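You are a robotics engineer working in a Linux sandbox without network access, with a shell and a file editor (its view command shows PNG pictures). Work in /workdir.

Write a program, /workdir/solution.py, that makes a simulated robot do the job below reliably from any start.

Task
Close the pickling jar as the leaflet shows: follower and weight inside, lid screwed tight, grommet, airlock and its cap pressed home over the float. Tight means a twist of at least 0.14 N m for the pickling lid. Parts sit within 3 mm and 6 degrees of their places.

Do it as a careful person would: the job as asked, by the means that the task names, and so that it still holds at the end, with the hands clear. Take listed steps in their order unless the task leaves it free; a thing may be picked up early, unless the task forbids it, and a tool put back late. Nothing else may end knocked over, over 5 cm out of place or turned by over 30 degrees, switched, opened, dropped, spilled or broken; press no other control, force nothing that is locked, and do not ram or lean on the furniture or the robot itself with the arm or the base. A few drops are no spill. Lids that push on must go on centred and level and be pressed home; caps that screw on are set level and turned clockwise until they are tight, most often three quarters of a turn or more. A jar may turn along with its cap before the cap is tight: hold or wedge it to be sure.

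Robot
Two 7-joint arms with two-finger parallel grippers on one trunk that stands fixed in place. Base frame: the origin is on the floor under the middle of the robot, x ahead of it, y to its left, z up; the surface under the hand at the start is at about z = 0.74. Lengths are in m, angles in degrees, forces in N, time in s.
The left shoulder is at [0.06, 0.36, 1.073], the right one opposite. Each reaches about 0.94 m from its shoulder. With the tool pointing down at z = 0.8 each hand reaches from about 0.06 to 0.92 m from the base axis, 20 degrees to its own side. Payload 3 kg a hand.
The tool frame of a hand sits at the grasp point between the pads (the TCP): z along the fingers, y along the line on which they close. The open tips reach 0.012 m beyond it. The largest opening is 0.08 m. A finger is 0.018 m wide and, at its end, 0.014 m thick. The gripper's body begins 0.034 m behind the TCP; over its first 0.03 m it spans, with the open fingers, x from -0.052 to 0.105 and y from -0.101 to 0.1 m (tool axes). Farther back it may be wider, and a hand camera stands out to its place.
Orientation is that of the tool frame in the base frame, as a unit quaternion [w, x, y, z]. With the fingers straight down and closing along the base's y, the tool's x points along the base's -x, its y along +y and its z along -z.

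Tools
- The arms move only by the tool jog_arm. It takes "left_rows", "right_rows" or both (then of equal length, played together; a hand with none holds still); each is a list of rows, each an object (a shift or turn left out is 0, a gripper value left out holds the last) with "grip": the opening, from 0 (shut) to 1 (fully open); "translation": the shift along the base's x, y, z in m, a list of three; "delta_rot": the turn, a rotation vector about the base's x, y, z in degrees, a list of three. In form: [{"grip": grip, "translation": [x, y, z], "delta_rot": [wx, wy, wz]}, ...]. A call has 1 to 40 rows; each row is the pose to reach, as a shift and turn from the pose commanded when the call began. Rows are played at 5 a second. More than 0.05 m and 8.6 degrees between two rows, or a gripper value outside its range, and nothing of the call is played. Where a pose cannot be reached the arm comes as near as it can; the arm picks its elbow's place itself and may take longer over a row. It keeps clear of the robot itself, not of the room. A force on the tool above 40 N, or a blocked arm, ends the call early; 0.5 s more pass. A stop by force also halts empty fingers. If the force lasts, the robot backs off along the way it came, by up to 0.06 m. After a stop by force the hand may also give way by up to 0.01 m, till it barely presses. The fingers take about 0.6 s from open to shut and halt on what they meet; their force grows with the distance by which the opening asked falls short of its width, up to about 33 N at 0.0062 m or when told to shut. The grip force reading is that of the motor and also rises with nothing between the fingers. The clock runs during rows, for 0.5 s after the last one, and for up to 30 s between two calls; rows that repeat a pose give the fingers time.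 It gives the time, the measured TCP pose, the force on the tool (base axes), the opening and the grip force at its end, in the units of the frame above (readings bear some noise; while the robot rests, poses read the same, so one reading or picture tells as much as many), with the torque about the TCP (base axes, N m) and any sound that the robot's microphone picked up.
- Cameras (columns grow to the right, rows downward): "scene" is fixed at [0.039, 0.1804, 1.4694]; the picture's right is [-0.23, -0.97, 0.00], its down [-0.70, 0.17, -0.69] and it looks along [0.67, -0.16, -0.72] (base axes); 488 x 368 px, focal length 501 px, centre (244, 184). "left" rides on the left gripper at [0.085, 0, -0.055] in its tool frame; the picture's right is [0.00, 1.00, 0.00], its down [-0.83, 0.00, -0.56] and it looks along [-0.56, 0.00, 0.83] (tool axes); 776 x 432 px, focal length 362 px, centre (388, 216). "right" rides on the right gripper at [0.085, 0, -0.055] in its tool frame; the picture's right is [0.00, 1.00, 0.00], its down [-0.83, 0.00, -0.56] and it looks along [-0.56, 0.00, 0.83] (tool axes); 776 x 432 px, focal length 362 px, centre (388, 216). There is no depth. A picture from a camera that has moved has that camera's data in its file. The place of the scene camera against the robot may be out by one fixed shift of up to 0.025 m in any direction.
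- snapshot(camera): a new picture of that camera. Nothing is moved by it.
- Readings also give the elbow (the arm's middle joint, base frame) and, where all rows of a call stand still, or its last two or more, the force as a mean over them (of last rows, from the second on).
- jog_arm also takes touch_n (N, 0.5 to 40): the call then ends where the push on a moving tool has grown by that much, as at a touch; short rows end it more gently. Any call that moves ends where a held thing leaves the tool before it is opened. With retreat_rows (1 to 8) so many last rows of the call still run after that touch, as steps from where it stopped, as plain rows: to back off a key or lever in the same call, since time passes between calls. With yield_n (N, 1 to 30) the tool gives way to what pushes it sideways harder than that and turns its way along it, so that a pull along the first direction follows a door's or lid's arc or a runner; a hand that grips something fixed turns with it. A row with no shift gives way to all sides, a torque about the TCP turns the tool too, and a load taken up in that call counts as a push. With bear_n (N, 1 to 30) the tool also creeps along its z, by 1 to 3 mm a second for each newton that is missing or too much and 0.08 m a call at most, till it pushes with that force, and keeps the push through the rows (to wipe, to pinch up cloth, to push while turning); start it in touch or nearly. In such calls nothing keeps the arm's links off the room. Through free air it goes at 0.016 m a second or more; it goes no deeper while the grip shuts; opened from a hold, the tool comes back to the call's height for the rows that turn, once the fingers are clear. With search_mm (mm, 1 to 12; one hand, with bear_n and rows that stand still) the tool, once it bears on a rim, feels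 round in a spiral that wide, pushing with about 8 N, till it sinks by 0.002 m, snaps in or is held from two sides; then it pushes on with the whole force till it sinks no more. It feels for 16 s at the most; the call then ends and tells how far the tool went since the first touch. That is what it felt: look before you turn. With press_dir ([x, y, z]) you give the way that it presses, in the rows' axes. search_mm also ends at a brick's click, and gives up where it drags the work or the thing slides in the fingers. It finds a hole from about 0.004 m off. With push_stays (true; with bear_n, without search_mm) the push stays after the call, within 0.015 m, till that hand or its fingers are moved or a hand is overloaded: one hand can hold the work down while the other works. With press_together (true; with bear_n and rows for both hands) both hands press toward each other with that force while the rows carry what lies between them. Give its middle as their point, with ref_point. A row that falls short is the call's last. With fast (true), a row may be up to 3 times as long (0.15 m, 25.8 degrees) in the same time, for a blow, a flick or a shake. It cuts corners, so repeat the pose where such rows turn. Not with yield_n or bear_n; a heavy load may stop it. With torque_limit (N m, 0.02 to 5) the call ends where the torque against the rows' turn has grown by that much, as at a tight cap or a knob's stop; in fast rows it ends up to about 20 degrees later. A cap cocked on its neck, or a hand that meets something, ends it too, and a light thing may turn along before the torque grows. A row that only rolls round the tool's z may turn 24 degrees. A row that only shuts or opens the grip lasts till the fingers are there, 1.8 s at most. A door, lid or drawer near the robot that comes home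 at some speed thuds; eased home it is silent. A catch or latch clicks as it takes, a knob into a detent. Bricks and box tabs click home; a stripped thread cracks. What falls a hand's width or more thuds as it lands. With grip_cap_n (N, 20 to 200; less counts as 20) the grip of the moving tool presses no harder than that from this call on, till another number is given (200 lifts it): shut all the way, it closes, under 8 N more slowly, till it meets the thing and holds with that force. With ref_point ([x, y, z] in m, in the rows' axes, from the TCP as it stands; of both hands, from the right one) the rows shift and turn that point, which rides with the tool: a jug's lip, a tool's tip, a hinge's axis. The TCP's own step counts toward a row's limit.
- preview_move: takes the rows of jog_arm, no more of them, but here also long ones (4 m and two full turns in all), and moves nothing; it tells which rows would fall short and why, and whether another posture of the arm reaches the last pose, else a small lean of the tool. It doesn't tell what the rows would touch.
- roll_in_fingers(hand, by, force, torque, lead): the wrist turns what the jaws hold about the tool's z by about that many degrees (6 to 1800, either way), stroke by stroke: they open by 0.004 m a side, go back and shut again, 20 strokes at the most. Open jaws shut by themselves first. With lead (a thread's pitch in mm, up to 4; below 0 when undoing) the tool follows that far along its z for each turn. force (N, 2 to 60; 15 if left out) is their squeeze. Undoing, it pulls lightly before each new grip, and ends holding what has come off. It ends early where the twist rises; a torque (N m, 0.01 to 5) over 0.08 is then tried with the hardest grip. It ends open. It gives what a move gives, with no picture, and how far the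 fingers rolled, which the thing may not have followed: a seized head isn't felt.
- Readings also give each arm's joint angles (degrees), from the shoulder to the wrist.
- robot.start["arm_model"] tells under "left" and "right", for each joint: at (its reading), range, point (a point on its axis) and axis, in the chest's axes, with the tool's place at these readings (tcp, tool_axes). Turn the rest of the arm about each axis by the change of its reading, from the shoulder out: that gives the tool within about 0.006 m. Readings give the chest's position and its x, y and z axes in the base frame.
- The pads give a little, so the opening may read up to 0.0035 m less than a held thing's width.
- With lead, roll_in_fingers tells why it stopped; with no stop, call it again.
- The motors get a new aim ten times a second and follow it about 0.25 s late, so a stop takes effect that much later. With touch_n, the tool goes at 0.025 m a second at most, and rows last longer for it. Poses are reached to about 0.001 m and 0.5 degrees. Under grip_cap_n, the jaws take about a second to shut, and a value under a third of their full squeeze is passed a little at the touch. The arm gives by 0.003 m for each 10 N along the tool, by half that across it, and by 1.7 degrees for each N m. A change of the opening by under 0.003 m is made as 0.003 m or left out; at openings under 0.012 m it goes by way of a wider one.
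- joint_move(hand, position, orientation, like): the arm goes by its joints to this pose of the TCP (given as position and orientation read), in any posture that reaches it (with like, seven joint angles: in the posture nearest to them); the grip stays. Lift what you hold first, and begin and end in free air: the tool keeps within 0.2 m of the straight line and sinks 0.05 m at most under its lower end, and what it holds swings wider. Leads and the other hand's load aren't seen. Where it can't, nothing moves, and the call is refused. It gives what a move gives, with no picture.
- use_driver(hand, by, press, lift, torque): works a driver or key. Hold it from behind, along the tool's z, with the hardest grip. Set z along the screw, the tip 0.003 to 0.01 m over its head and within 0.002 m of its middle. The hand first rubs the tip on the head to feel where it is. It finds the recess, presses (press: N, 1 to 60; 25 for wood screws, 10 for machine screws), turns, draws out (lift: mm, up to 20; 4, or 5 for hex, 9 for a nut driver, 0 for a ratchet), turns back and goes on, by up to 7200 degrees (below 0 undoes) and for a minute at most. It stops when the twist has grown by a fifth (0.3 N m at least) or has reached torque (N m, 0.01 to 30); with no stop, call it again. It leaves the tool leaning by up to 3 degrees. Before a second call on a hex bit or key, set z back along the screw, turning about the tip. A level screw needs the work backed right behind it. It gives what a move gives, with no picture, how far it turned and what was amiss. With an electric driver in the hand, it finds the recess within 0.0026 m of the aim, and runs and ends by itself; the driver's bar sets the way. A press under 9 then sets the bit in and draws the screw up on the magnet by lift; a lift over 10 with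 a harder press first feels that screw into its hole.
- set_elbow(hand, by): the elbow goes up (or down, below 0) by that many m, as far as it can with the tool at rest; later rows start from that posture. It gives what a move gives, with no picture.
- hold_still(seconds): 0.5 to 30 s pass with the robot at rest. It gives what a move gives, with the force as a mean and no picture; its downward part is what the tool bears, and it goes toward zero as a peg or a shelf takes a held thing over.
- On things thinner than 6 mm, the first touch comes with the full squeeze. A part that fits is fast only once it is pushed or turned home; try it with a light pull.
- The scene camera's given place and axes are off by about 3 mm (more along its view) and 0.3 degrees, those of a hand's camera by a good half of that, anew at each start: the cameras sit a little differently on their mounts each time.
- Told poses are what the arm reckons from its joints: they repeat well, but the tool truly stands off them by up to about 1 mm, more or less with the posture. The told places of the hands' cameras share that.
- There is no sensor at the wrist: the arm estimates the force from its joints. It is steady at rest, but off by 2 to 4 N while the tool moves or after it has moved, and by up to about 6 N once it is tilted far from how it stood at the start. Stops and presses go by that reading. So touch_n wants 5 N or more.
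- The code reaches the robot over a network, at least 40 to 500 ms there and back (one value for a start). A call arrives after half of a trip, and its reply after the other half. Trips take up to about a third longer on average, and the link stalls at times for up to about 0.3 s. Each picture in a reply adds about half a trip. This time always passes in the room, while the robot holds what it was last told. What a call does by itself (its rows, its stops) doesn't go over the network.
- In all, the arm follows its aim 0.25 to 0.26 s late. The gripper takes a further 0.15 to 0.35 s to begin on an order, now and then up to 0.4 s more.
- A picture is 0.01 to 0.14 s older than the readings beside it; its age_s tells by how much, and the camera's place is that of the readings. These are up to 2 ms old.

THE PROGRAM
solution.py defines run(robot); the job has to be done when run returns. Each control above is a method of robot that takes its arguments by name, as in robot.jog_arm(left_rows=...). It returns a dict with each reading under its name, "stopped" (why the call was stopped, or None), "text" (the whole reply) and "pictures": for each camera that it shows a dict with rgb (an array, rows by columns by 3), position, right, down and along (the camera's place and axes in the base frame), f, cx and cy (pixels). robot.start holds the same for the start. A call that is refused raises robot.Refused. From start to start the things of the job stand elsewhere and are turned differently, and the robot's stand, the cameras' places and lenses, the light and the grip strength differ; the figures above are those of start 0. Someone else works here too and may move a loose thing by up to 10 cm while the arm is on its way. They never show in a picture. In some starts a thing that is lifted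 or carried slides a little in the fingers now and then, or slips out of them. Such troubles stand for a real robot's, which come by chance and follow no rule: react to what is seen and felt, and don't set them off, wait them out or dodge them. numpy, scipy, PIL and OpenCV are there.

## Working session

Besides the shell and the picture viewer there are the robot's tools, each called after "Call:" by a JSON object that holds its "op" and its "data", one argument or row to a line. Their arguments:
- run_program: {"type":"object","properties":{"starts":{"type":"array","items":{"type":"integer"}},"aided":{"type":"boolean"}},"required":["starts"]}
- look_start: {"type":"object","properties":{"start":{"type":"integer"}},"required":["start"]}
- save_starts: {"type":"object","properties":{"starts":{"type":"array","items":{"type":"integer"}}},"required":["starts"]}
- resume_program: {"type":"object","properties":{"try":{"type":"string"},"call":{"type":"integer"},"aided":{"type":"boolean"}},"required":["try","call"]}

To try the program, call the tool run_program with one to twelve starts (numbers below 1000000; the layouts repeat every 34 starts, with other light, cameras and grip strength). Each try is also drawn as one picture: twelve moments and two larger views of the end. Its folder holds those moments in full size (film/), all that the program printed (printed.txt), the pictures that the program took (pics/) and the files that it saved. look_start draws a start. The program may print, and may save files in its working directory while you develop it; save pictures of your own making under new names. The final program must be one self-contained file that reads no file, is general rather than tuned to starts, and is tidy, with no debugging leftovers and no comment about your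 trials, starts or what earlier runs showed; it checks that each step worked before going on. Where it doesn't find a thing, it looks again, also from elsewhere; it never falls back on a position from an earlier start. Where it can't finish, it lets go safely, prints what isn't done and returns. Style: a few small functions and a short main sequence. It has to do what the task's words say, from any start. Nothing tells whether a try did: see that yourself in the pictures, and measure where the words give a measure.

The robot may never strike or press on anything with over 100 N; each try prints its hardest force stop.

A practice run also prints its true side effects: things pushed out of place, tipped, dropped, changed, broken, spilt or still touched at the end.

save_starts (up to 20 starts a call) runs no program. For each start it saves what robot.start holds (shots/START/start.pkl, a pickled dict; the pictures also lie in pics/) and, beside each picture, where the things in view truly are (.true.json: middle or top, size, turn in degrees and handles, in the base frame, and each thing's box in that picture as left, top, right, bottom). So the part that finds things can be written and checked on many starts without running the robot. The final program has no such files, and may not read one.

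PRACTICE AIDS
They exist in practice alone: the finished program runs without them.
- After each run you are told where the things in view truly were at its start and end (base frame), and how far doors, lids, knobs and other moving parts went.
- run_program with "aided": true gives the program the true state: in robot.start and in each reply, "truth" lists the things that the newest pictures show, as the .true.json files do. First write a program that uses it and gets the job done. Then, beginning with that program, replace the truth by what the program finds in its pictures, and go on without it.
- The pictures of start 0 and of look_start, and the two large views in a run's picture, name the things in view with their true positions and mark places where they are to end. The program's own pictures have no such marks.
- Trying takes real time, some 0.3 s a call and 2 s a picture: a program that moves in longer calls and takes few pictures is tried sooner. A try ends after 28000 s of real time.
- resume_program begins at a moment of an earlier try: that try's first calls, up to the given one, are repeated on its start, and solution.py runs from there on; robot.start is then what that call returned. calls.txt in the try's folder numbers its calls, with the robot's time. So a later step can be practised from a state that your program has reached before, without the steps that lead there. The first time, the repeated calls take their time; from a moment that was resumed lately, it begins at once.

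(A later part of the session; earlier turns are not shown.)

```bash
cd /workdir; sed -n '/>> screw_on/,$p' runs/016_start51/log.txt | grep -v snap$ | sed 's/stopped in row/STOP/; s/ (left hand): the force on the tool//; s/{.touch_n.: /t/; s/{.bear_n.: /bear/; s/{.grip_cap_n.: /cap/; s/, / /g' | cut -c1-165
```

```text
>> screw_on lid
#98 148.0 l [0.5722 0.0291 0.9089] yaw 66.3 tilt -0.0,0.0 F [0.7 -0.9 0.4] Tz -0.04 w 0.0601 g 32.7 t7}
#99 149.0 l [0.5722 0.0288 0.904] yaw 66.3 tilt -0.1,0.1 F [-0.7 -0.6 -0.2] Tz 0.09 w 0.0601 g 32.3 t7}
#100 149.7 l [0.5717 0.0287 0.9] yaw 66.3 tilt -0.5,-0.1 F [0.6 0.6 -1.4] Tz 0.1 w 0.0601 g 32.2 t7}
#101 150.5 l [0.5719 0.0292 0.898] yaw 66.3 tilt -0.4,0.0 F [0.7 0.2 -0.3] Tz 0.1 w 0.0601 g 32.2 t7}
#102 152.4 l [0.5712 0.0294 0.8897] yaw 66.3 tilt -0.2,0.0 F [0.9 -1.5 0.9] Tz 0.19 w 0.0601 g 31.9 t6} STOP 6 changed by as much as was asked; the commanded pose no
#103 154.1 l [0.5717 0.0291 0.8896] yaw 51.2 tilt -0.2,0.2 F [-5.9 3.8 19.5] Tz -0.1 w 0.0601 g 32.0 bear20}
#104 155.9 l [0.5715 0.0291 0.8894] yaw 36.4 tilt -0.0,0.1 F [-7.9 3.0 19.3] Tz -0.06 w 0.0601 g 31.9 bear20}
#105 157.7 l [0.5715 0.0292 0.8891] yaw 21.2 tilt -0.0,0.0 F [-6.4 3.3 19.9] Tz -0.05 w 0.0601 g 31.6 bear20}
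#106 159.4 l [0.5714 0.0291 0.8889] yaw 6.5 tilt -0.1,-0.1 F [-7.0 3.4 19.4] Tz 0.07 w 0.0601 g 31.5 bear20}
#107 161.2 l [0.5717 0.0287 0.8887] yaw -8.7 tilt -0.2,-0.1 F [-3.8 2.4 17.8] Tz 0.02 w 0.0601 g 32.1 bear20}
#108 163.0 l [0.5718 0.0287 0.8885] yaw -23.4 tilt -0.1,-0.1 F [-7.1 2.4 20.0] Tz -0.19 w 0.0601 g 31.6 bear20}
#109 164.7 l [0.5718 0.0286 0.8884] yaw -38.7 tilt -0.3,-0.1 F [-7.2 2.4 20.0] Tz -0.15 w 0.0601 g 31.6 bear20}
#110 166.5 l [0.5722 0.0285 0.8883] yaw -53.8 tilt -0.1,-0.1 F [-5.9 3.4 19.9] Tz -0.01 w 0.0601 g 32.0 bear20}
#111 168.3 l [0.5721 0.0289 0.8878] yaw -68.7 tilt -0.2,-0.1 F [-4.2 3.3 19.6] Tz -0.19 w 0.0601 g 31.6 bear20}
#112 170.0 l [0.5723 0.0289 0.8877] yaw -83.7 tilt -0.2,-0.3 F [-5.7 2.8 18.9] Tz -0.04 w 0.0601 g 32.0 bear20}
#113 171.8 l [0.5722 0.029 0.8875] yaw -98.5 tilt -0.2,-0.1 F [-4.9 3.8 19.8] Tz -0.09 w 0.0601 g 31.6 bear20}
#114 173.6 l [0.5721 0.0291 0.8873] yaw -113.6 tilt -0.2,-0.1 F [-5.2 1.0 20.1] Tz 0.0 w 0.0601 g 32.3 bear20}
#115 175.3 l [0.5721 0.0289 0.8873] yaw -128.7 tilt -0.1,-0.0 F [-4.8 2.0 19.1] Tz -0.07 w 0.0601 g 31.9 bear20}
#116 177.1 l [0.5721 0.0288 0.8871] yaw -143.7 tilt -0.0,-0.3 F [-5.0 1.0 17.1] Tz -0.02 w 0.0601 g 32.0 bear20}
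#117 178.8 l [0.5722 0.0288 0.8869] yaw -158.4 tilt 0.0,-0.2 F [-6.1 3.3 21.1] Tz -0.02 w 0.0601 g 32.5 bear20}
#118 180.6 l [0.5721 0.029 0.8868] yaw -173.8 tilt 0.1,-0.3 F [-4.8 1.7 17.9] Tz 0.0 w 0.0601 g 31.9 bear20}
#119 182.4 l [0.5722 0.029 0.8867] yaw 171.6 tilt 0.2,-0.4 F [-6.2 1.2 20.7] Tz -0.1 w 0.0601 g 31.8 bear20}
#120 184.2 l [0.5722 0.029 0.8865] yaw 156.5 tilt 0.4,-0.3 F [-3.3 1.0 16.9] Tz -0.13 w 0.0605 g 32.3 bear20}
#121 186.2 l [0.5723 0.029 0.8863] yaw 141.5 tilt 0.5,-0.3 F [-5.1 2.0 18.6] Tz -0.05 w 0.0605 g 32.1 bear20}
#122 187.9 l [0.5723 0.0291 0.8863] yaw 141.5 tilt 0.4,-0.2 F [0.3 1.1 1.0] Tz -0.11 w 0.0785 g 0.0 cap200}
#123 189.3 l [0.5722 0.0303 0.9069] yaw 141.5 tilt 0.1,0.2 F [-0.2 -1.5 -1.0] Tz 0.0 w 0.0785 g 0.0 
#124 197.5 l [0.5718 0.0286 0.911] yaw 65.9 tilt -0.0,-0.2 F [1.4 -0.8 -1.2] Tz -0.04 w 0.0785 g 0.1 
#125 198.7 l [0.5725 0.0286 0.8987] yaw 65.9 tilt -0.0,-0.2 F [0.5 0.5 1.3] Tz 0.01 w 0.0785 g 0.0 t7}
#126 199.6 l [0.5723 0.0291 0.8926] yaw 65.9 tilt 0.3,0.2 F [0.9 0.6 1.1] Tz 0.06 w 0.0785 g 0.0 t7}
#127 200.4 l [0.5723 0.0292 0.8882] yaw 66.0 tilt -0.4,0.2 F [1.9 0.2 1.2] Tz -0.11 w 0.0785 g 0.1 t7}
#128 201.2 l [0.5721 0.0293 0.8869] yaw 66.0 tilt -0.1,-0.3 F [1.4 -0.4 0.8] Tz -0.01 w 0.0785 g 0.1 t7}
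#129 203.0 l [0.5724 0.0291 0.8868] yaw 65.9 tilt 0.4,0.1 F [0.9 -0.3 0.7] Tz -0.18 w 0.0608 g 32.0 cap200}
#130 204.8 l [0.5726 0.0289 0.8866] yaw 51.1 tilt 0.3,0.1 F [-5.5 4.4 19.1] Tz 0.0 w 0.0608 g 31.6 bear20}
#131 206.6 l [0.5729 0.029 0.8865] yaw 36.1 tilt 0.3,0.1 F [-6.7 4.4 19.7] Tz 0.11 w 0.0608 g 31.8 bear20}
#132 208.4 l [0.573 0.0288 0.8863] yaw 20.7 tilt -0.0,0.0 F [-5.7 5.6 20.0] Tz -0.18 w 0.0608 g 31.8 bear20}
#133 210.1 l [0.573 0.0288 0.886] yaw 5.8 tilt -0.1,-0.1 F [-4.6 4.2 20.3] Tz -0.06 w 0.0608 g 31.4 bear20}
#134 211.9 l [0.5731 0.0284 0.8857] yaw -8.9 tilt -0.0,-0.1 F [-3.4 3.5 19.9] Tz 0.04 w 0.0608 g 31.2 bear20}
#135 213.7 l [0.5732 0.0284 0.8856] yaw -24.1 tilt -0.2,0.0 F [-3.5 3.2 19.9] Tz 0.04 w 0.0605 g 31.4 bear20}
#136 215.4 l [0.5733 0.0283 0.8854] yaw -39.0 tilt -0.1,-0.1 F [-3.3 4.0 20.3] Tz 0.04 w 0.0605 g 30.9 bear20}
#137 217.2 l [0.5733 0.0282 0.8852] yaw -54.0 tilt -0.2,-0.1 F [-4.7 4.2 20.0] Tz -0.04 w 0.0605 g 31.5 bear20}
#138 219.0 l [0.5732 0.0282 0.8849] yaw -69.1 tilt -0.1,0.1 F [-5.2 2.6 19.9] Tz 0.03 w 0.0605 g 30.7 bear20}
#139 220.8 l [0.5731 0.0281 0.8847] yaw -84.1 tilt -0.2,0.1 F [-3.6 1.5 16.6] Tz -0.02 w 0.0605 g 31.3 bear20}
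#140 222.5 l [0.5731 0.0281 0.8845] yaw -99.1 tilt 0.3,-0.0 F [-5.8 2.8 21.0] Tz 0.02 w 0.0605 g 31.4 bear20}
#141 224.3 l [0.573 0.0279 0.8841] yaw -114.2 tilt 0.2,0.1 F [-2.9 0.8 19.5] Tz -0.11 w 0.0605 g 31.1 bear20}
#142 226.1 l [0.573 0.0279 0.8839] yaw -129.2 tilt 0.3,0.1 F [-4.6 1.9 19.1] Tz -0.06 w 0.0605 g 31.2 bear20}
#143 227.8 l [0.573 0.028 0.8838] yaw -143.9 tilt 0.4,0.3 F [-4.4 1.4 18.3] Tz -0.1 w 0.0608 g 31.2 bear20}
#144 229.6 l [0.5727 0.028 0.8836] yaw -158.9 tilt 0.6,0.1 F [-4.2 4.4 18.5] Tz 0.03 w 0.0605 g 31.7 bear20}
#145 231.4 l [0.5728 0.0281 0.8835] yaw -173.9 tilt 0.6,0.0 F [-1.7 3.4 21.0] Tz -0.04 w 0.0605 g 30.8 bear20}
#146 233.2 l [0.5741 0.0287 0.8834] yaw 171.2 tilt 0.7,0.1 F [1.3 0.6 18.3] Tz 0.3 w 0.0605 g 31.1 bear20}
#147 235.4 l [0.574 0.0287 0.8834] yaw 171.2 tilt 0.7,0.1 F [-0.4 -0.7 0.2] Tz -0.07 w 0.0734 g 0.1 cap200}
#148 236.9 l [0.5723 0.0289 0.9091] yaw 170.8 tilt 0.3,-0.1 F [0.6 0.7 -1.4] Tz -0.09 w 0.0734 g 0.1 
#149 237.9 l [0.547 0.0329 0.9293] yaw 170.8 tilt 0.0,0.1 F [0.7 -0.7 -1.0] Tz 0.06 w 0.0734 g 0.0 
     match lid x1 [0.5751 0.0287 0.8671] d [2.9 0.4 0.1] lean 0.0 clar 0.81 col 0.91 | truth err [1.1 0.7 0.1] tilt 0
>> fetch grommet
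>> take grommet gap 19 left yaw -40 tilt 0
#152 240.7 l [0.5481 0.0325 1.0303] yaw 170.8 tilt -0.2,-0.2 F [-0.7 0.1 -0.3] Tz 0.03 w 0.0734 g 0.0 
#153 245.2 l [0.6062 -0.1006 1.0296] yaw -39.9 tilt 0.2,-0.2 F [0.0 0.3 -0.3] Tz -0.11 w 0.0418 g 0.2 
#154 248.0 l [0.6065 -0.1011 0.8129] yaw -40.6 tilt 0.0,0.4 F [0.8 0.0 -0.4] Tz -0.04 w 0.0418 g 0.0 
     match grommet x1 [ 0.6059 -0.099   0.74  ] d [-0.7  1.7  0. ] lean 0.0 clar 1.37 col 0.89 | truth err [0.9 1.  0. ] tilt 0
#157 251.5 l [0.6054 -0.0992 0.7742] yaw -40.3 tilt 0.0,-0.3 F [2.1 0.3 1.4] Tz -0.07 w 0.0418 g 0.0 t7}
#158 252.5 l [0.6064 -0.0984 0.7687] yaw -39.8 tilt -0.3,0.2 F [-0.2 1.7 0.9] Tz 0.13 w 0.0418 g 0.1 t7}
#159 253.2 l [0.606 -0.0995 0.7652] yaw -40.2 tilt 0.0,-0.3 F [-1.7 2.3 0.8] Tz 0.02 w 0.0418 g 0.0 t7}
#160 254.0 l [0.6058 -0.0987 0.7622] yaw -40.2 tilt 0.4,0.1 F [-0.5 0.2 0.3] Tz 0.03 w 0.0418 g 0.1 t7}
#161 255.6 l [0.6059 -0.0989 0.7625] yaw -40.2 tilt 0.4,0.1 F [-0.4 0.2 0.6] Tz 0.03 w 0.023 g 1.7 cap20}
#162 256.9 l [0.6054 -0.0994 0.7871] yaw -40.2 tilt 0.4,0.1 F [-0.5 0.2 -1.4] Tz -0.2 w 0.023 g 2.0 
>> line_up grommet
#163 259.3 l [0.6055 -0.0992 1.0296] yaw -40.2 tilt 0.4,0.1 F [0.0 0.6 -0.4] Tz -0.1 w 0.023 g 2.4 
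#164 262.3 l [0.5589 0.0079 1.03] yaw -122.6 tilt -0.3,-0.2 F [-0.4 -0.1 -0.9] Tz -0.09 w 0.023 g 2.3 
#165 263.6 l [0.5587 0.0069 0.9514] yaw -123.0 tilt 0.1,0.1 F [-1.0 -0.9 0.2] Tz -0.05 w 0.023 g 1.8 
     match lid x1 [0.5748 0.0289 0.8675] d [2.7 0.6 0.5] lean 0.0 clar 0.73 col 0.94 | truth err [0.8 0.9 0.6] tilt 0
     match grommet x1 [0.5573 0.0052 0.928 ] d [ 2.3 -0.1 -1.3] lean -1.2 clar 0.87 col 0.96 | truth err [-1.6 -1.7 -2. ] tilt 0
     match lid x1 [0.5748 0.0289 0.8674] d [ 0.  -0.   0.4] lean 0.0 clar 0.73 col 0.94 | truth err [0.8 0.9 0.5] tilt 0
>> push_on grommet
#168 267.6 l [0.5762 0.0299 0.9267] yaw -123.0 tilt 1.3,0.0 F [-1.0 -1.0 0.2] Tz -0.08 w 0.0238 g 4.3 t7}
#169 268.6 l [0.5761 0.031 0.92] yaw -123.0 tilt 1.2,0.1 F [0.5 -0.3 -0.4] Tz 0.1 w 0.0245 g 6.7 t7}
#170 269.4 l [0.575 0.0305 0.9161] yaw -123.0 tilt 0.8,-0.2 F [1.0 -1.1 1.2] Tz -0.01 w 0.0245 g 6.3 t7}
#171 270.1 l [0.5767 0.0311 0.9143] yaw -123.0 tilt 1.2,0.1 F [0.4 0.7 0.7] Tz -0.05 w 0.0245 g 6.5 t7}
#172 271.4 l [0.577 0.0306 0.9114] yaw -123.0 tilt 1.2,0.1 F [-0.3 0.8 0.9] Tz -0.08 w 0.0245 g 6.0 t6} STOP 4 changed by as much as was asked; the commanded pose no
#173 272.6 l [0.577 0.0307 0.9114] yaw -123.0 tilt 1.2,0.1 F [-0.2 0.7 0.7] Tz -0.09 w 0.0374 g 0.0 cap200}
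#174 274.2 l [0.5762 0.0303 0.9464] yaw -123.0 tilt 1.5,-0.4 F [1.1 0.9 -0.7] Tz -0.17 w 0.0374 g 0.1 
#175 275.4 l [0.5747 0.0287 0.9369] yaw -123.0 tilt -0.0,0.3 F [-0.6 0.4 -0.8] Tz -0.11 w 0.0 g 24.9 
#176 276.4 l [0.5748 0.0287 0.9295] yaw -123.1 tilt -0.3,-0.2 F [1.0 -0.1 0.6] Tz 0.14 w 0.0 g 24.8 t7}
#177 277.4 l [0.5746 0.0288 0.9243] yaw -123.0 tilt 0.1,0.3 F [-0.4 0.7 0.4] Tz 0.04 w 0.0 g 24.5 t7}
#178 278.1 l [0.5757 0.0288 0.9217] yaw -123.1 tilt -0.0,-0.4 F [-0.6 1.6 3.6] Tz -0.05 w 0.0 g 24.8 t7}
#179 279.0 l [0.574 0.0294 0.9164] yaw -123.1 tilt 0.1,0.3 F [0.9 0.6 -0.5] Tz -0.03 w 0.0 g 25.0 t7}
#180 280.8 l [0.5754 0.0286 0.9123] yaw -123.0 tilt 0.0,-0.3 F [1.0 -0.5 0.0] Tz -0.06 w 0.0 g 25.2 t6} STOP 5 changed by as much as was asked; the commanded pose no
#182 284.3 l [0.5755 0.0285 0.9111] yaw -123.1 tilt 0.1,0.1 F [-6.1 3.1 28.3] Tz -0.04 w 0.0 g 24.7 bear30}
#183 285.9 l [0.5752 0.0295 0.9316] yaw -123.0 tilt 0.0,-0.3 F [-0.9 -0.7 -0.7] Tz -0.2 w 0.0 g 24.7 
#184 286.6 l [0.5613 0.0078 0.9379] yaw -123.0 tilt 0.1,-0.2 F [-0.7 1.5 0.0] Tz -0.09 w 0.0 g 24.7 
     match grommet x1 [0.5748 0.0286 0.8813] d [-0.  -0.3  0.3] lean 0.0 clar 1.45 col 0.97 | truth err [0.8 0.6 0.3] tilt 0
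>> fetch airlock
>> take airlock gap 28 left yaw -56 tilt 0
#187 289.4 l [0.5611 0.008 1.0303] yaw -123.0 tilt 0.1,0.5 F [0.0 0.8 0.5] Tz 0.0 w 0.0 g 25.2 
#188 291.9 l [0.3643 -0.0916 1.0303] yaw -55.9 tilt -0.3,0.0 F [-0.2 0.0 -0.6] Tz -0.1 w 0.0504 g 0.0 
#189 294.2 l [0.3642 -0.0913 0.8504] yaw -56.1 tilt 0.0,0.0 F [1.1 0.8 0.1] Tz -0.05 w 0.0504 g 0.0 
     match airlock x1 [ 0.364 -0.09   0.744] d [-0.7  1.2  0. ] lean 0.0 clar 1.22 col 0.82 | truth err [0. 1. 0.] tilt 0
#192 297.7 l [0.3643 -0.0899 0.8138] yaw -56.1 tilt -0.1,-0.1 F [0.2 0.8 0.7] Tz 0.04 w 0.0504 g 0.1 t7}
#193 298.7 l [0.3641 -0.0899 0.8076] yaw -55.5 tilt 0.0,-0.2 F [-0.7 0.3 1.3] Tz 0.07 w 0.0504 g 0.1 t7}
#194 299.4 l [0.3644 -0.0901 0.8038] yaw -56.1 tilt 0.1,-0.1 F [-0.9 -0.7 1.6] Tz 0.1 w 0.0504 g 0.0 t7}
#195 300.2 l [0.3634 -0.0903 0.8018] yaw -56.1 tilt 0.1,-0.1 F [-0.6 0.0 1.1] Tz 0.27 w 0.0504 g 0.0 t7}
#196 302.2 l [0.3637 -0.0901 0.8017] yaw -56.1 tilt 0.0,0.0 F [-0.4 0.5 0.6] Tz -0.16 w 0.0338 g 19.0 cap20}
#197 303.6 l [0.3642 -0.0902 0.8272] yaw -55.9 tilt 0.1,-0.1 F [0.2 0.8 -0.6] Tz -0.18 w 0.0338 g 20.1 
>> line_up airlock
#198 305.5 l [0.3635 -0.0901 1.0299] yaw -56.1 tilt 0.3,0.1 F [-1.3 1.2 -1.2] Tz -0.09 w 0.0338 g 19.4 
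#199 307.9 l [0.5615 0.0081 1.0298] yaw -122.8 tilt 0.1,0.3 F [-0.5 0.7 -0.5] Tz -0.02 w 0.0338 g 19.1 
#200 308.9 l [0.5611 0.0074 0.9962] yaw -123.0 tilt -0.3,-0.2 F [-0.1 0.9 0.1] Tz 0.07 w 0.0338 g 19.2 
     match grommet x1 [0.575  0.0289 0.8814] d [ 0.1 -0.1  0.4] lean 0.0 clar 1.44 col 0.93 | truth err [1.  0.9 0.4] tilt 0
     match airlock x1 [0.5605 0.007  0.9384] d [ 0.4 -0.4 -0.1] lean -0.7 clar 0.73 col 0.96 | truth err [-0.1  0.4  0.4] tilt 0
     match grommet x1 [0.5749 0.0289 0.8814] d [-0.   0.   0.4] lean 0.0 clar 1.44 col 0.93 | truth err [0.9 0.9 0.4] tilt 0
>> push_on airlock
#203 313.0 l [0.575 0.029 0.9703] yaw -123.1 tilt 0.9,0.1 F [-0.3 -0.1 -1.5] Tz -0.04 w 0.0338 g 18.9 t7}
#204 314.0 l [0.5749 0.0289 0.964] yaw -122.8 tilt 0.5,-0.1 F [1.2 0.8 -0.4] Tz 0.01 w 0.0338 g 19.5 t7}
#205 314.8 l [0.5751 0.0282 0.9611] yaw -123.3 tilt 0.5,-0.1 F [1.6 -0.4 -1.0] Tz -0.02 w 0.0338 g 19.3 t7}
#206 315.5 l [0.5751 0.0286 0.9579] yaw -122.8 tilt 0.9,0.2 F [0.2 0.3 -1.2] Tz 0.03 w 0.0338 g 18.9 t7}
#207 316.9 l [0.5747 0.0281 0.9557] yaw -122.8 tilt 0.9,0.2 F [-0.4 0.3 -0.1] Tz 0.05 w 0.0338 g 19.6 t6} STOP 4 changed by as much as was asked; the commanded pose 
#208 318.3 l [0.5752 0.0286 0.9557] yaw -122.8 tilt 0.8,0.0 F [0.6 0.2 0.5] Tz -0.16 w 0.0461 g 0.2 cap200}
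#209 319.9 l [0.5748 0.0291 0.9909] yaw -122.8 tilt 0.7,0.1 F [1.3 -0.1 0.1] Tz -0.14 w 0.0461 g 0.0 
#210 321.2 l [0.575 0.0289 0.987] yaw -123.3 tilt 0.4,-0.2 F [1.4 -1.2 -0.3] Tz -0.1 w 0.0202 g 0.0 
#211 322.1 l [0.5751 0.0281 0.9796] yaw -123.0 tilt -0.4,0.0 F [1.3 0.7 1.4] Tz 0.02 w 0.0202 g 0.0 t7}
#212 323.1 l [0.5749 0.0294 0.9743] yaw -123.0 tilt 0.0,-0.3 F [0.0 0.1 0.1] Tz -0.03 w 0.0202 g 0.0 t7}
#213 323.9 l [0.5751 0.0287 0.97] yaw -123.0 tilt 0.0,0.4 F [-0.7 0.2 0.3] Tz 0.16 w 0.0202 g 0.1 t7}
#214 324.6 l [0.5751 0.0295 0.9681] yaw -123.0 tilt 0.1,-0.4 F [-0.2 1.1 0.9] Tz 0.1 w 0.0202 g 0.0 t7}
#215 326.3 l [0.5751 0.0294 0.9624] yaw -123.0 tilt -0.0,0.3 F [0.8 1.1 1.5] Tz -0.04 w 0.0202 g 0.8 t6} STOP 5 changed by as much as was asked; the commanded pose n
#216 328.1 l [0.5755 0.0286 0.9623] yaw -123.0 tilt 0.1,0.2 F [-0.6 2.8 16.1] Tz -0.11 w 0.0202 g 1.2 bear15}
#218 331.4 l [0.5746 0.0287 0.9819] yaw -122.9 tilt -0.2,-0.1 F [-0.3 1.4 -2.2] Tz -0.22 w 0.0202 g 0.0 
#219 332.3 l [0.5612 0.0082 0.9889] yaw -122.9 tilt 0.1,0.1 F [-0.2 -0.4 0.1] Tz -0.02 w 0.0202 g 0.0 
     match airlock x1 [0.5749 0.0288 0.8833] d [-0.  -0.1  0.3] lean 0.0 clar 1.16 col 0.76 | truth err [0.9 0.8 0.3] tilt 0
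>> fetch float
>> take float gap 32 left yaw -9 tilt 0
#222 334.7 l [0.5611 0.0084 1.0306] yaw -122.9 tilt 0.1,0.1 F [0.5 0.5 0.6] Tz -0.06 w 0.0202 g 0.0 
#223 338.4 l [0.4491 -0.0312 1.0295] yaw -9.1 tilt -0.1,-0.2 F [1.0 -1.5 0.0] Tz -0.13 w 0.036 g 0.1 
#224 341.2 l [0.4482 -0.0316 0.8253] yaw -9.4 tilt 0.1,-0.1 F [0.8 -0.4 1.1] Tz 0.01 w 0.036 g 0.0 
     match float x1 [ 0.4508 -0.0307  0.74  ] d [2.3 0.5 0. ] lean 0.0 clar 1.61 col 0.88 | truth err [0.8 0.3 0. ] tilt 0
#227 344.6 l [0.4509 -0.0307 0.7878] yaw -9.3 tilt 0.1,-0.1 F [0.5 2.0 -0.1] Tz -0.06 w 0.036 g 0.0 t7}
#228 345.6 l [0.4508 -0.0305 0.7812] yaw -9.4 tilt 0.1,-0.1 F [0.2 -0.1 0.3] Tz -0.04 w 0.036 g 0.0 t7}
#229 346.3 l [0.4507 -0.0312 0.7779] yaw -9.3 tilt -0.1,0.6 F [0.3 0.7 0.0] Tz 0.06 w 0.036 g 0.1 t7}
#230 347.1 l [0.4504 -0.0312 0.7759] yaw -8.9 tilt 0.1,-0.1 F [1.3 -0.1 0.2] Tz -0.13 w 0.036 g 0.1 t7}
#231 349.1 l [0.4507 -0.0308 0.7759] yaw -8.9 tilt 0.1,-0.1 F [1.7 -1.3 0.4] Tz -0.12 w 0.0191 g 17.7 cap20}
#232 350.4 l [0.4505 -0.0302 0.8004] yaw -8.9 tilt 0.1,-0.1 F [0.7 -0.2 -0.4] Tz -0.1 w 0.0191 g 18.3 
>> line_up float
#233 352.6 l [0.4508 -0.0304 1.0308] yaw -8.9 tilt 0.2,-0.1 F [2.4 0.4 -0.5] Tz -0.08 w 0.0191 g 17.9 
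#234 356.4 l [0.5615 0.0082 1.0297] yaw -122.8 tilt -0.4,0.2 F [0.9 -0.6 1.1] Tz 0.0 w 0.0191 g 17.0 
#235 357.1 l [0.5614 0.0071 1.0242] yaw -122.6 tilt -0.0,-0.2 F [-0.5 -0.5 0.3] Tz -0.03 w 0.0191 g 17.7 
     match airlock x1 [0.5748 0.0285 0.883 ] d [-0.2 -0.4 -0. ] lean 0.0 clar 1.11 col 0.60 | truth err [ 0.8  0.5 -0. ] tilt 0
     match float x1 [0.5618 0.0081 0.9885] d [-1.  -0.3 -0.1] lean 0.5 clar 1.27 col 0.95 | truth err [-0.3  1.  -0.5] tilt 0
     match airlock x1 [0.5748 0.0285 0.883 ] d [-0.  0. -0.] lean 0.0 clar 1.10 col 0.60 | truth err [ 0.8  0.5 -0. ] tilt 0
>> drop_in float
#238 361.3 l [0.5741 0.0275 0.9855] yaw -123.1 tilt -0.3,0.2 F [-0.2 -0.1 0.8] Tz 0.03 w 0.0191 g 17.7 t7}
#239 362.4 l [0.5748 0.0287 0.9747] yaw -122.6 tilt -0.7,-0.1 F [-1.4 1.4 0.4] Tz 0.09 w 0.0191 g 17.1 t7}
#240 363.4 l [0.575 0.0276 0.968] yaw -122.6 tilt -0.4,0.2 F [-0.2 0.9 -0.2] Tz 0.22 w 0.0191 g 17.7 t7}
#241 364.2 l [0.5736 0.0283 0.9634] yaw -122.6 tilt -0.7,-0.1 F [1.0 0.6 -0.1] Tz -0.06 w 0.0191 g 17.1 t7}
#242 365.4 l [0.5735 0.0283 0.9634] yaw -122.6 tilt -0.7,-0.1 F [1.0 0.6 0.1] Tz -0.05 w 0.032 g 0.0 cap200}
#243 366.9 l [0.5742 0.0288 0.9983] yaw -122.6 tilt -0.7,-0.1 F [0.8 -0.1 -1.3] Tz -0.2 w 0.032 g 0.0 
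#244 368.5 l [0.5612 0.0068 0.9894] yaw -122.5 tilt 0.2,0.1 F [0.3 0.5 0.0] Tz -0.08 w 0.032 g 0.0 
     match float x1 [0.5741 0.0291 0.9144] d [-0.7  0.6  0.4] lean 0.0 clar 1.21 col 0.63 | truth err [0.1 1.1 0.4] tilt 0
>> fetch cap
>> take cap gap 48 left yaw -32 tilt 0
#247 371.5 l [0.5614 0.0062 1.0293] yaw -122.5 tilt 0.2,0.1 F [-0.4 0.5 -0.2] Tz -0.14 w 0.032 g 0.1 
#248 374.7 l [0.4467 0.1196 1.03] yaw -31.7 tilt -0.3,-0.2 F [0.9 -0.3 0.2] Tz -0.01 w 0.0569 g 0.1 
#249 377.6 l [0.4459 0.1181 0.8041] yaw -32.3 tilt 0.3,0.2 F [0.9 0.2 0.8] Tz -0.01 w 0.0569 g 0.1 
     match cap x1 [0.4471 0.1179 0.74  ] d [ 1.1 -0.7  0. ] lean 0.0 clar 1.55 col 0.93 | truth err [0.1 0.9 0.2] tilt 0
#252 381.1 l [0.4464 0.1181 0.7668] yaw -32.2 tilt -0.1,-0.3 F [0.6 -0.1 0.5] Tz 0.04 w 0.0569 g 0.0 t7}
#253 382.0 l [0.4472 0.1173 0.7609] yaw -32.2 tilt -0.1,0.4 F [0.5 1.2 1.1] Tz 0.02 w 0.0569 g 0.0 t7}
#254 382.8 l [0.4475 0.1177 0.7563] yaw -31.7 tilt 0.3,0.2 F [1.1 2.1 0.5] Tz 0.05 w 0.0569 g 0.1 t7}
#255 383.6 l [0.4463 0.1186 0.7549] yaw -32.2 tilt -0.1,-0.3 F [1.4 0.4 1.1] Tz 0.04 w 0.0569 g 0.1 t7}
#256 385.5 l [0.4467 0.1185 0.755] yaw -32.3 tilt -0.1,-0.3 F [1.0 0.2 0.8] Tz 0.02 w 0.0403 g 19.0 cap20}
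#257 386.9 l [0.4467 0.1181 0.7802] yaw -32.3 tilt -0.1,-0.3 F [0.2 -0.2 -0.6] Tz -0.18 w 0.0403 g 18.6 
>> line_up cap
#258 389.3 l [0.4464 0.1181 1.0304] yaw -32.2 tilt -0.1,0.4 F [0.5 0.9 -0.7] Tz -0.05 w 0.0403 g 19.0 
#259 392.5 l [0.562 0.0074 1.0292] yaw -122.8 tilt -0.1,0.1 F [0.5 1.6 0.2] Tz -0.02 w 0.0403 g 18.7 
#260 393.5 l [0.5609 0.0075 1.0037] yaw -122.8 tilt -0.2,0.0 F [1.9 0.1 0.3] Tz 0.14 w 0.0403 g 18.7 
     match float x1 [0.5736 0.0282 0.9127] d [-1.1 -0.3 -1.3] lean 0.0 clar 1.21 col 0.68 | truth err [-0.4  0.2 -1.3] tilt 0
     match cap x1 [0.5607 0.0069 0.9891] d [-0.1  0.1  0. ] lean -0.0 clar 1.32 col 0.98 | truth err [-0.3 -0.1  0.4] tilt 0
     match airlock x1 [0.5747 0.0285 0.8831] d [1.1 0.3 0.1] lean 0.0 clar 0.97 col 0.54 | truth err [0.7 0.5 0.1] tilt 0
>> push_on cap
#263 397.3 l [0.5754 0.0298 0.9776] yaw -122.8 tilt 0.2,-0.3 F [-1.0 0.8 -0.5] Tz -0.07 w 0.0403 g 18.5 t7}
#264 398.3 l [0.5748 0.029 0.9728] yaw -122.8 tilt -0.1,-0.1 F [0.5 -1.2 -0.7] Tz -0.1 w 0.0403 g 18.7 t7}
#265 399.0 l [0.5749 0.0289 0.9687] yaw -122.8 tilt 0.3,0.4 F [-0.7 0.7 0.2] Tz 0.04 w 0.0403 g 18.8 t7}
#266 399.9 l [0.5751 0.0286 0.9656] yaw -122.8 tilt 0.3,-0.2 F [1.5 0.4 0.3] Tz 0.0 w 0.0403 g 18.4 t7}
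#267 402.1 l [0.575 0.0284 0.9563] yaw -122.8 tilt -0.1,0.1 F [2.3 0.4 1.8] Tz -0.02 w 0.0403 g 18.4 t6} STOP 7 changed by as much as was asked; the commanded pose n
#268 403.5 l [0.5749 0.0284 0.9563] yaw -122.8 tilt -0.1,0.1 F [2.3 0.4 0.8] Tz -0.03 w 0.0533 g 0.1 cap200}
#269 405.1 l [0.5753 0.0292 0.9908] yaw -122.8 tilt -0.1,0.1 F [1.9 0.4 -1.7] Tz -0.06 w 0.0533 g 0.1 
#270 406.3 l [0.5745 0.0284 0.99] yaw -122.8 tilt -0.1,0.1 F [0.8 0.7 -0.8] Tz -0.22 w 0.0 g 22.3 
#271 407.4 l [0.5746 0.0281 0.9835] yaw -122.8 tilt 0.2,-0.3 F [0.1 0.7 2.0] Tz 0.01 w 0.0 g 22.0 t7}
#272 408.4 l [0.5752 0.0285 0.9768] yaw -122.6 tilt -0.1,0.1 F [0.1 1.5 0.3] Tz -0.03 w 0.0 g 22.0 t7}
#273 409.1 l [0.5749 0.0286 0.9735] yaw -123.2 tilt -0.1,0.1 F [1.4 0.7 0.9] Tz -0.04 w 0.0 g 22.1 t7}
#274 409.9 l [0.5739 0.0283 0.9718] yaw -122.8 tilt -0.1,0.1 F [1.5 1.0 0.2] Tz 0.01 w 0.0 g 22.7 t7}
#275 411.8 l [0.5754 0.0284 0.9662] yaw -122.8 tilt 0.2,-0.3 F [-0.7 0.9 2.2] Tz -0.02 w 0.0 g 21.8 t6} STOP 6 changed by as much as was asked; the commanded pose no
#276 413.5 l [0.5757 0.0281 0.9657] yaw -122.7 tilt 0.0,0.0 F [-0.4 1.1 14.7] Tz 0.02 w 0.0 g 22.3 bear15}
#278 416.9 l [0.5751 0.0292 0.9838] yaw -122.8 tilt -0.0,-0.4 F [0.9 -1.1 -0.9] Tz -0.1 w 0.0 g 22.0 
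#279 417.6 l [0.5609 0.0081 0.993] yaw -122.6 tilt 0.2,-0.0 F [0.8 0.1 -1.5] Tz -0.05 w 0.0 g 22.1 
     match cap x1 [0.5751 0.0286 0.9403] d [0.4 0.  0.3] lean 0.0 clar 1.49 col 0.97 | truth err [0.1 0.6 0.5] tilt 0
#282 420.3 l [0.5606 0.0077 1.0897] yaw -122.6 tilt 0.1,-0.1 F [1.7 0.8 0.5] Tz -0.25 w 0.0 g 22.6 
#283 424.7 l [0.2499 0.4201 1.303] yaw -0.1 tilt -0.2,0.3 F [1.5 0.9 -0.7] Tz -0.05 w 0.0 g 22.5 
END {'jar': ([0.574 0.028 0.81] 0) 'follower': ([0.575 0.029 0.863] 0) 'weight': ([0.575 0.029 0.861] 0) 'float': ([0.574 0.028 0.929] 0) 'lid': ([0.574 0.028 0.878]
```

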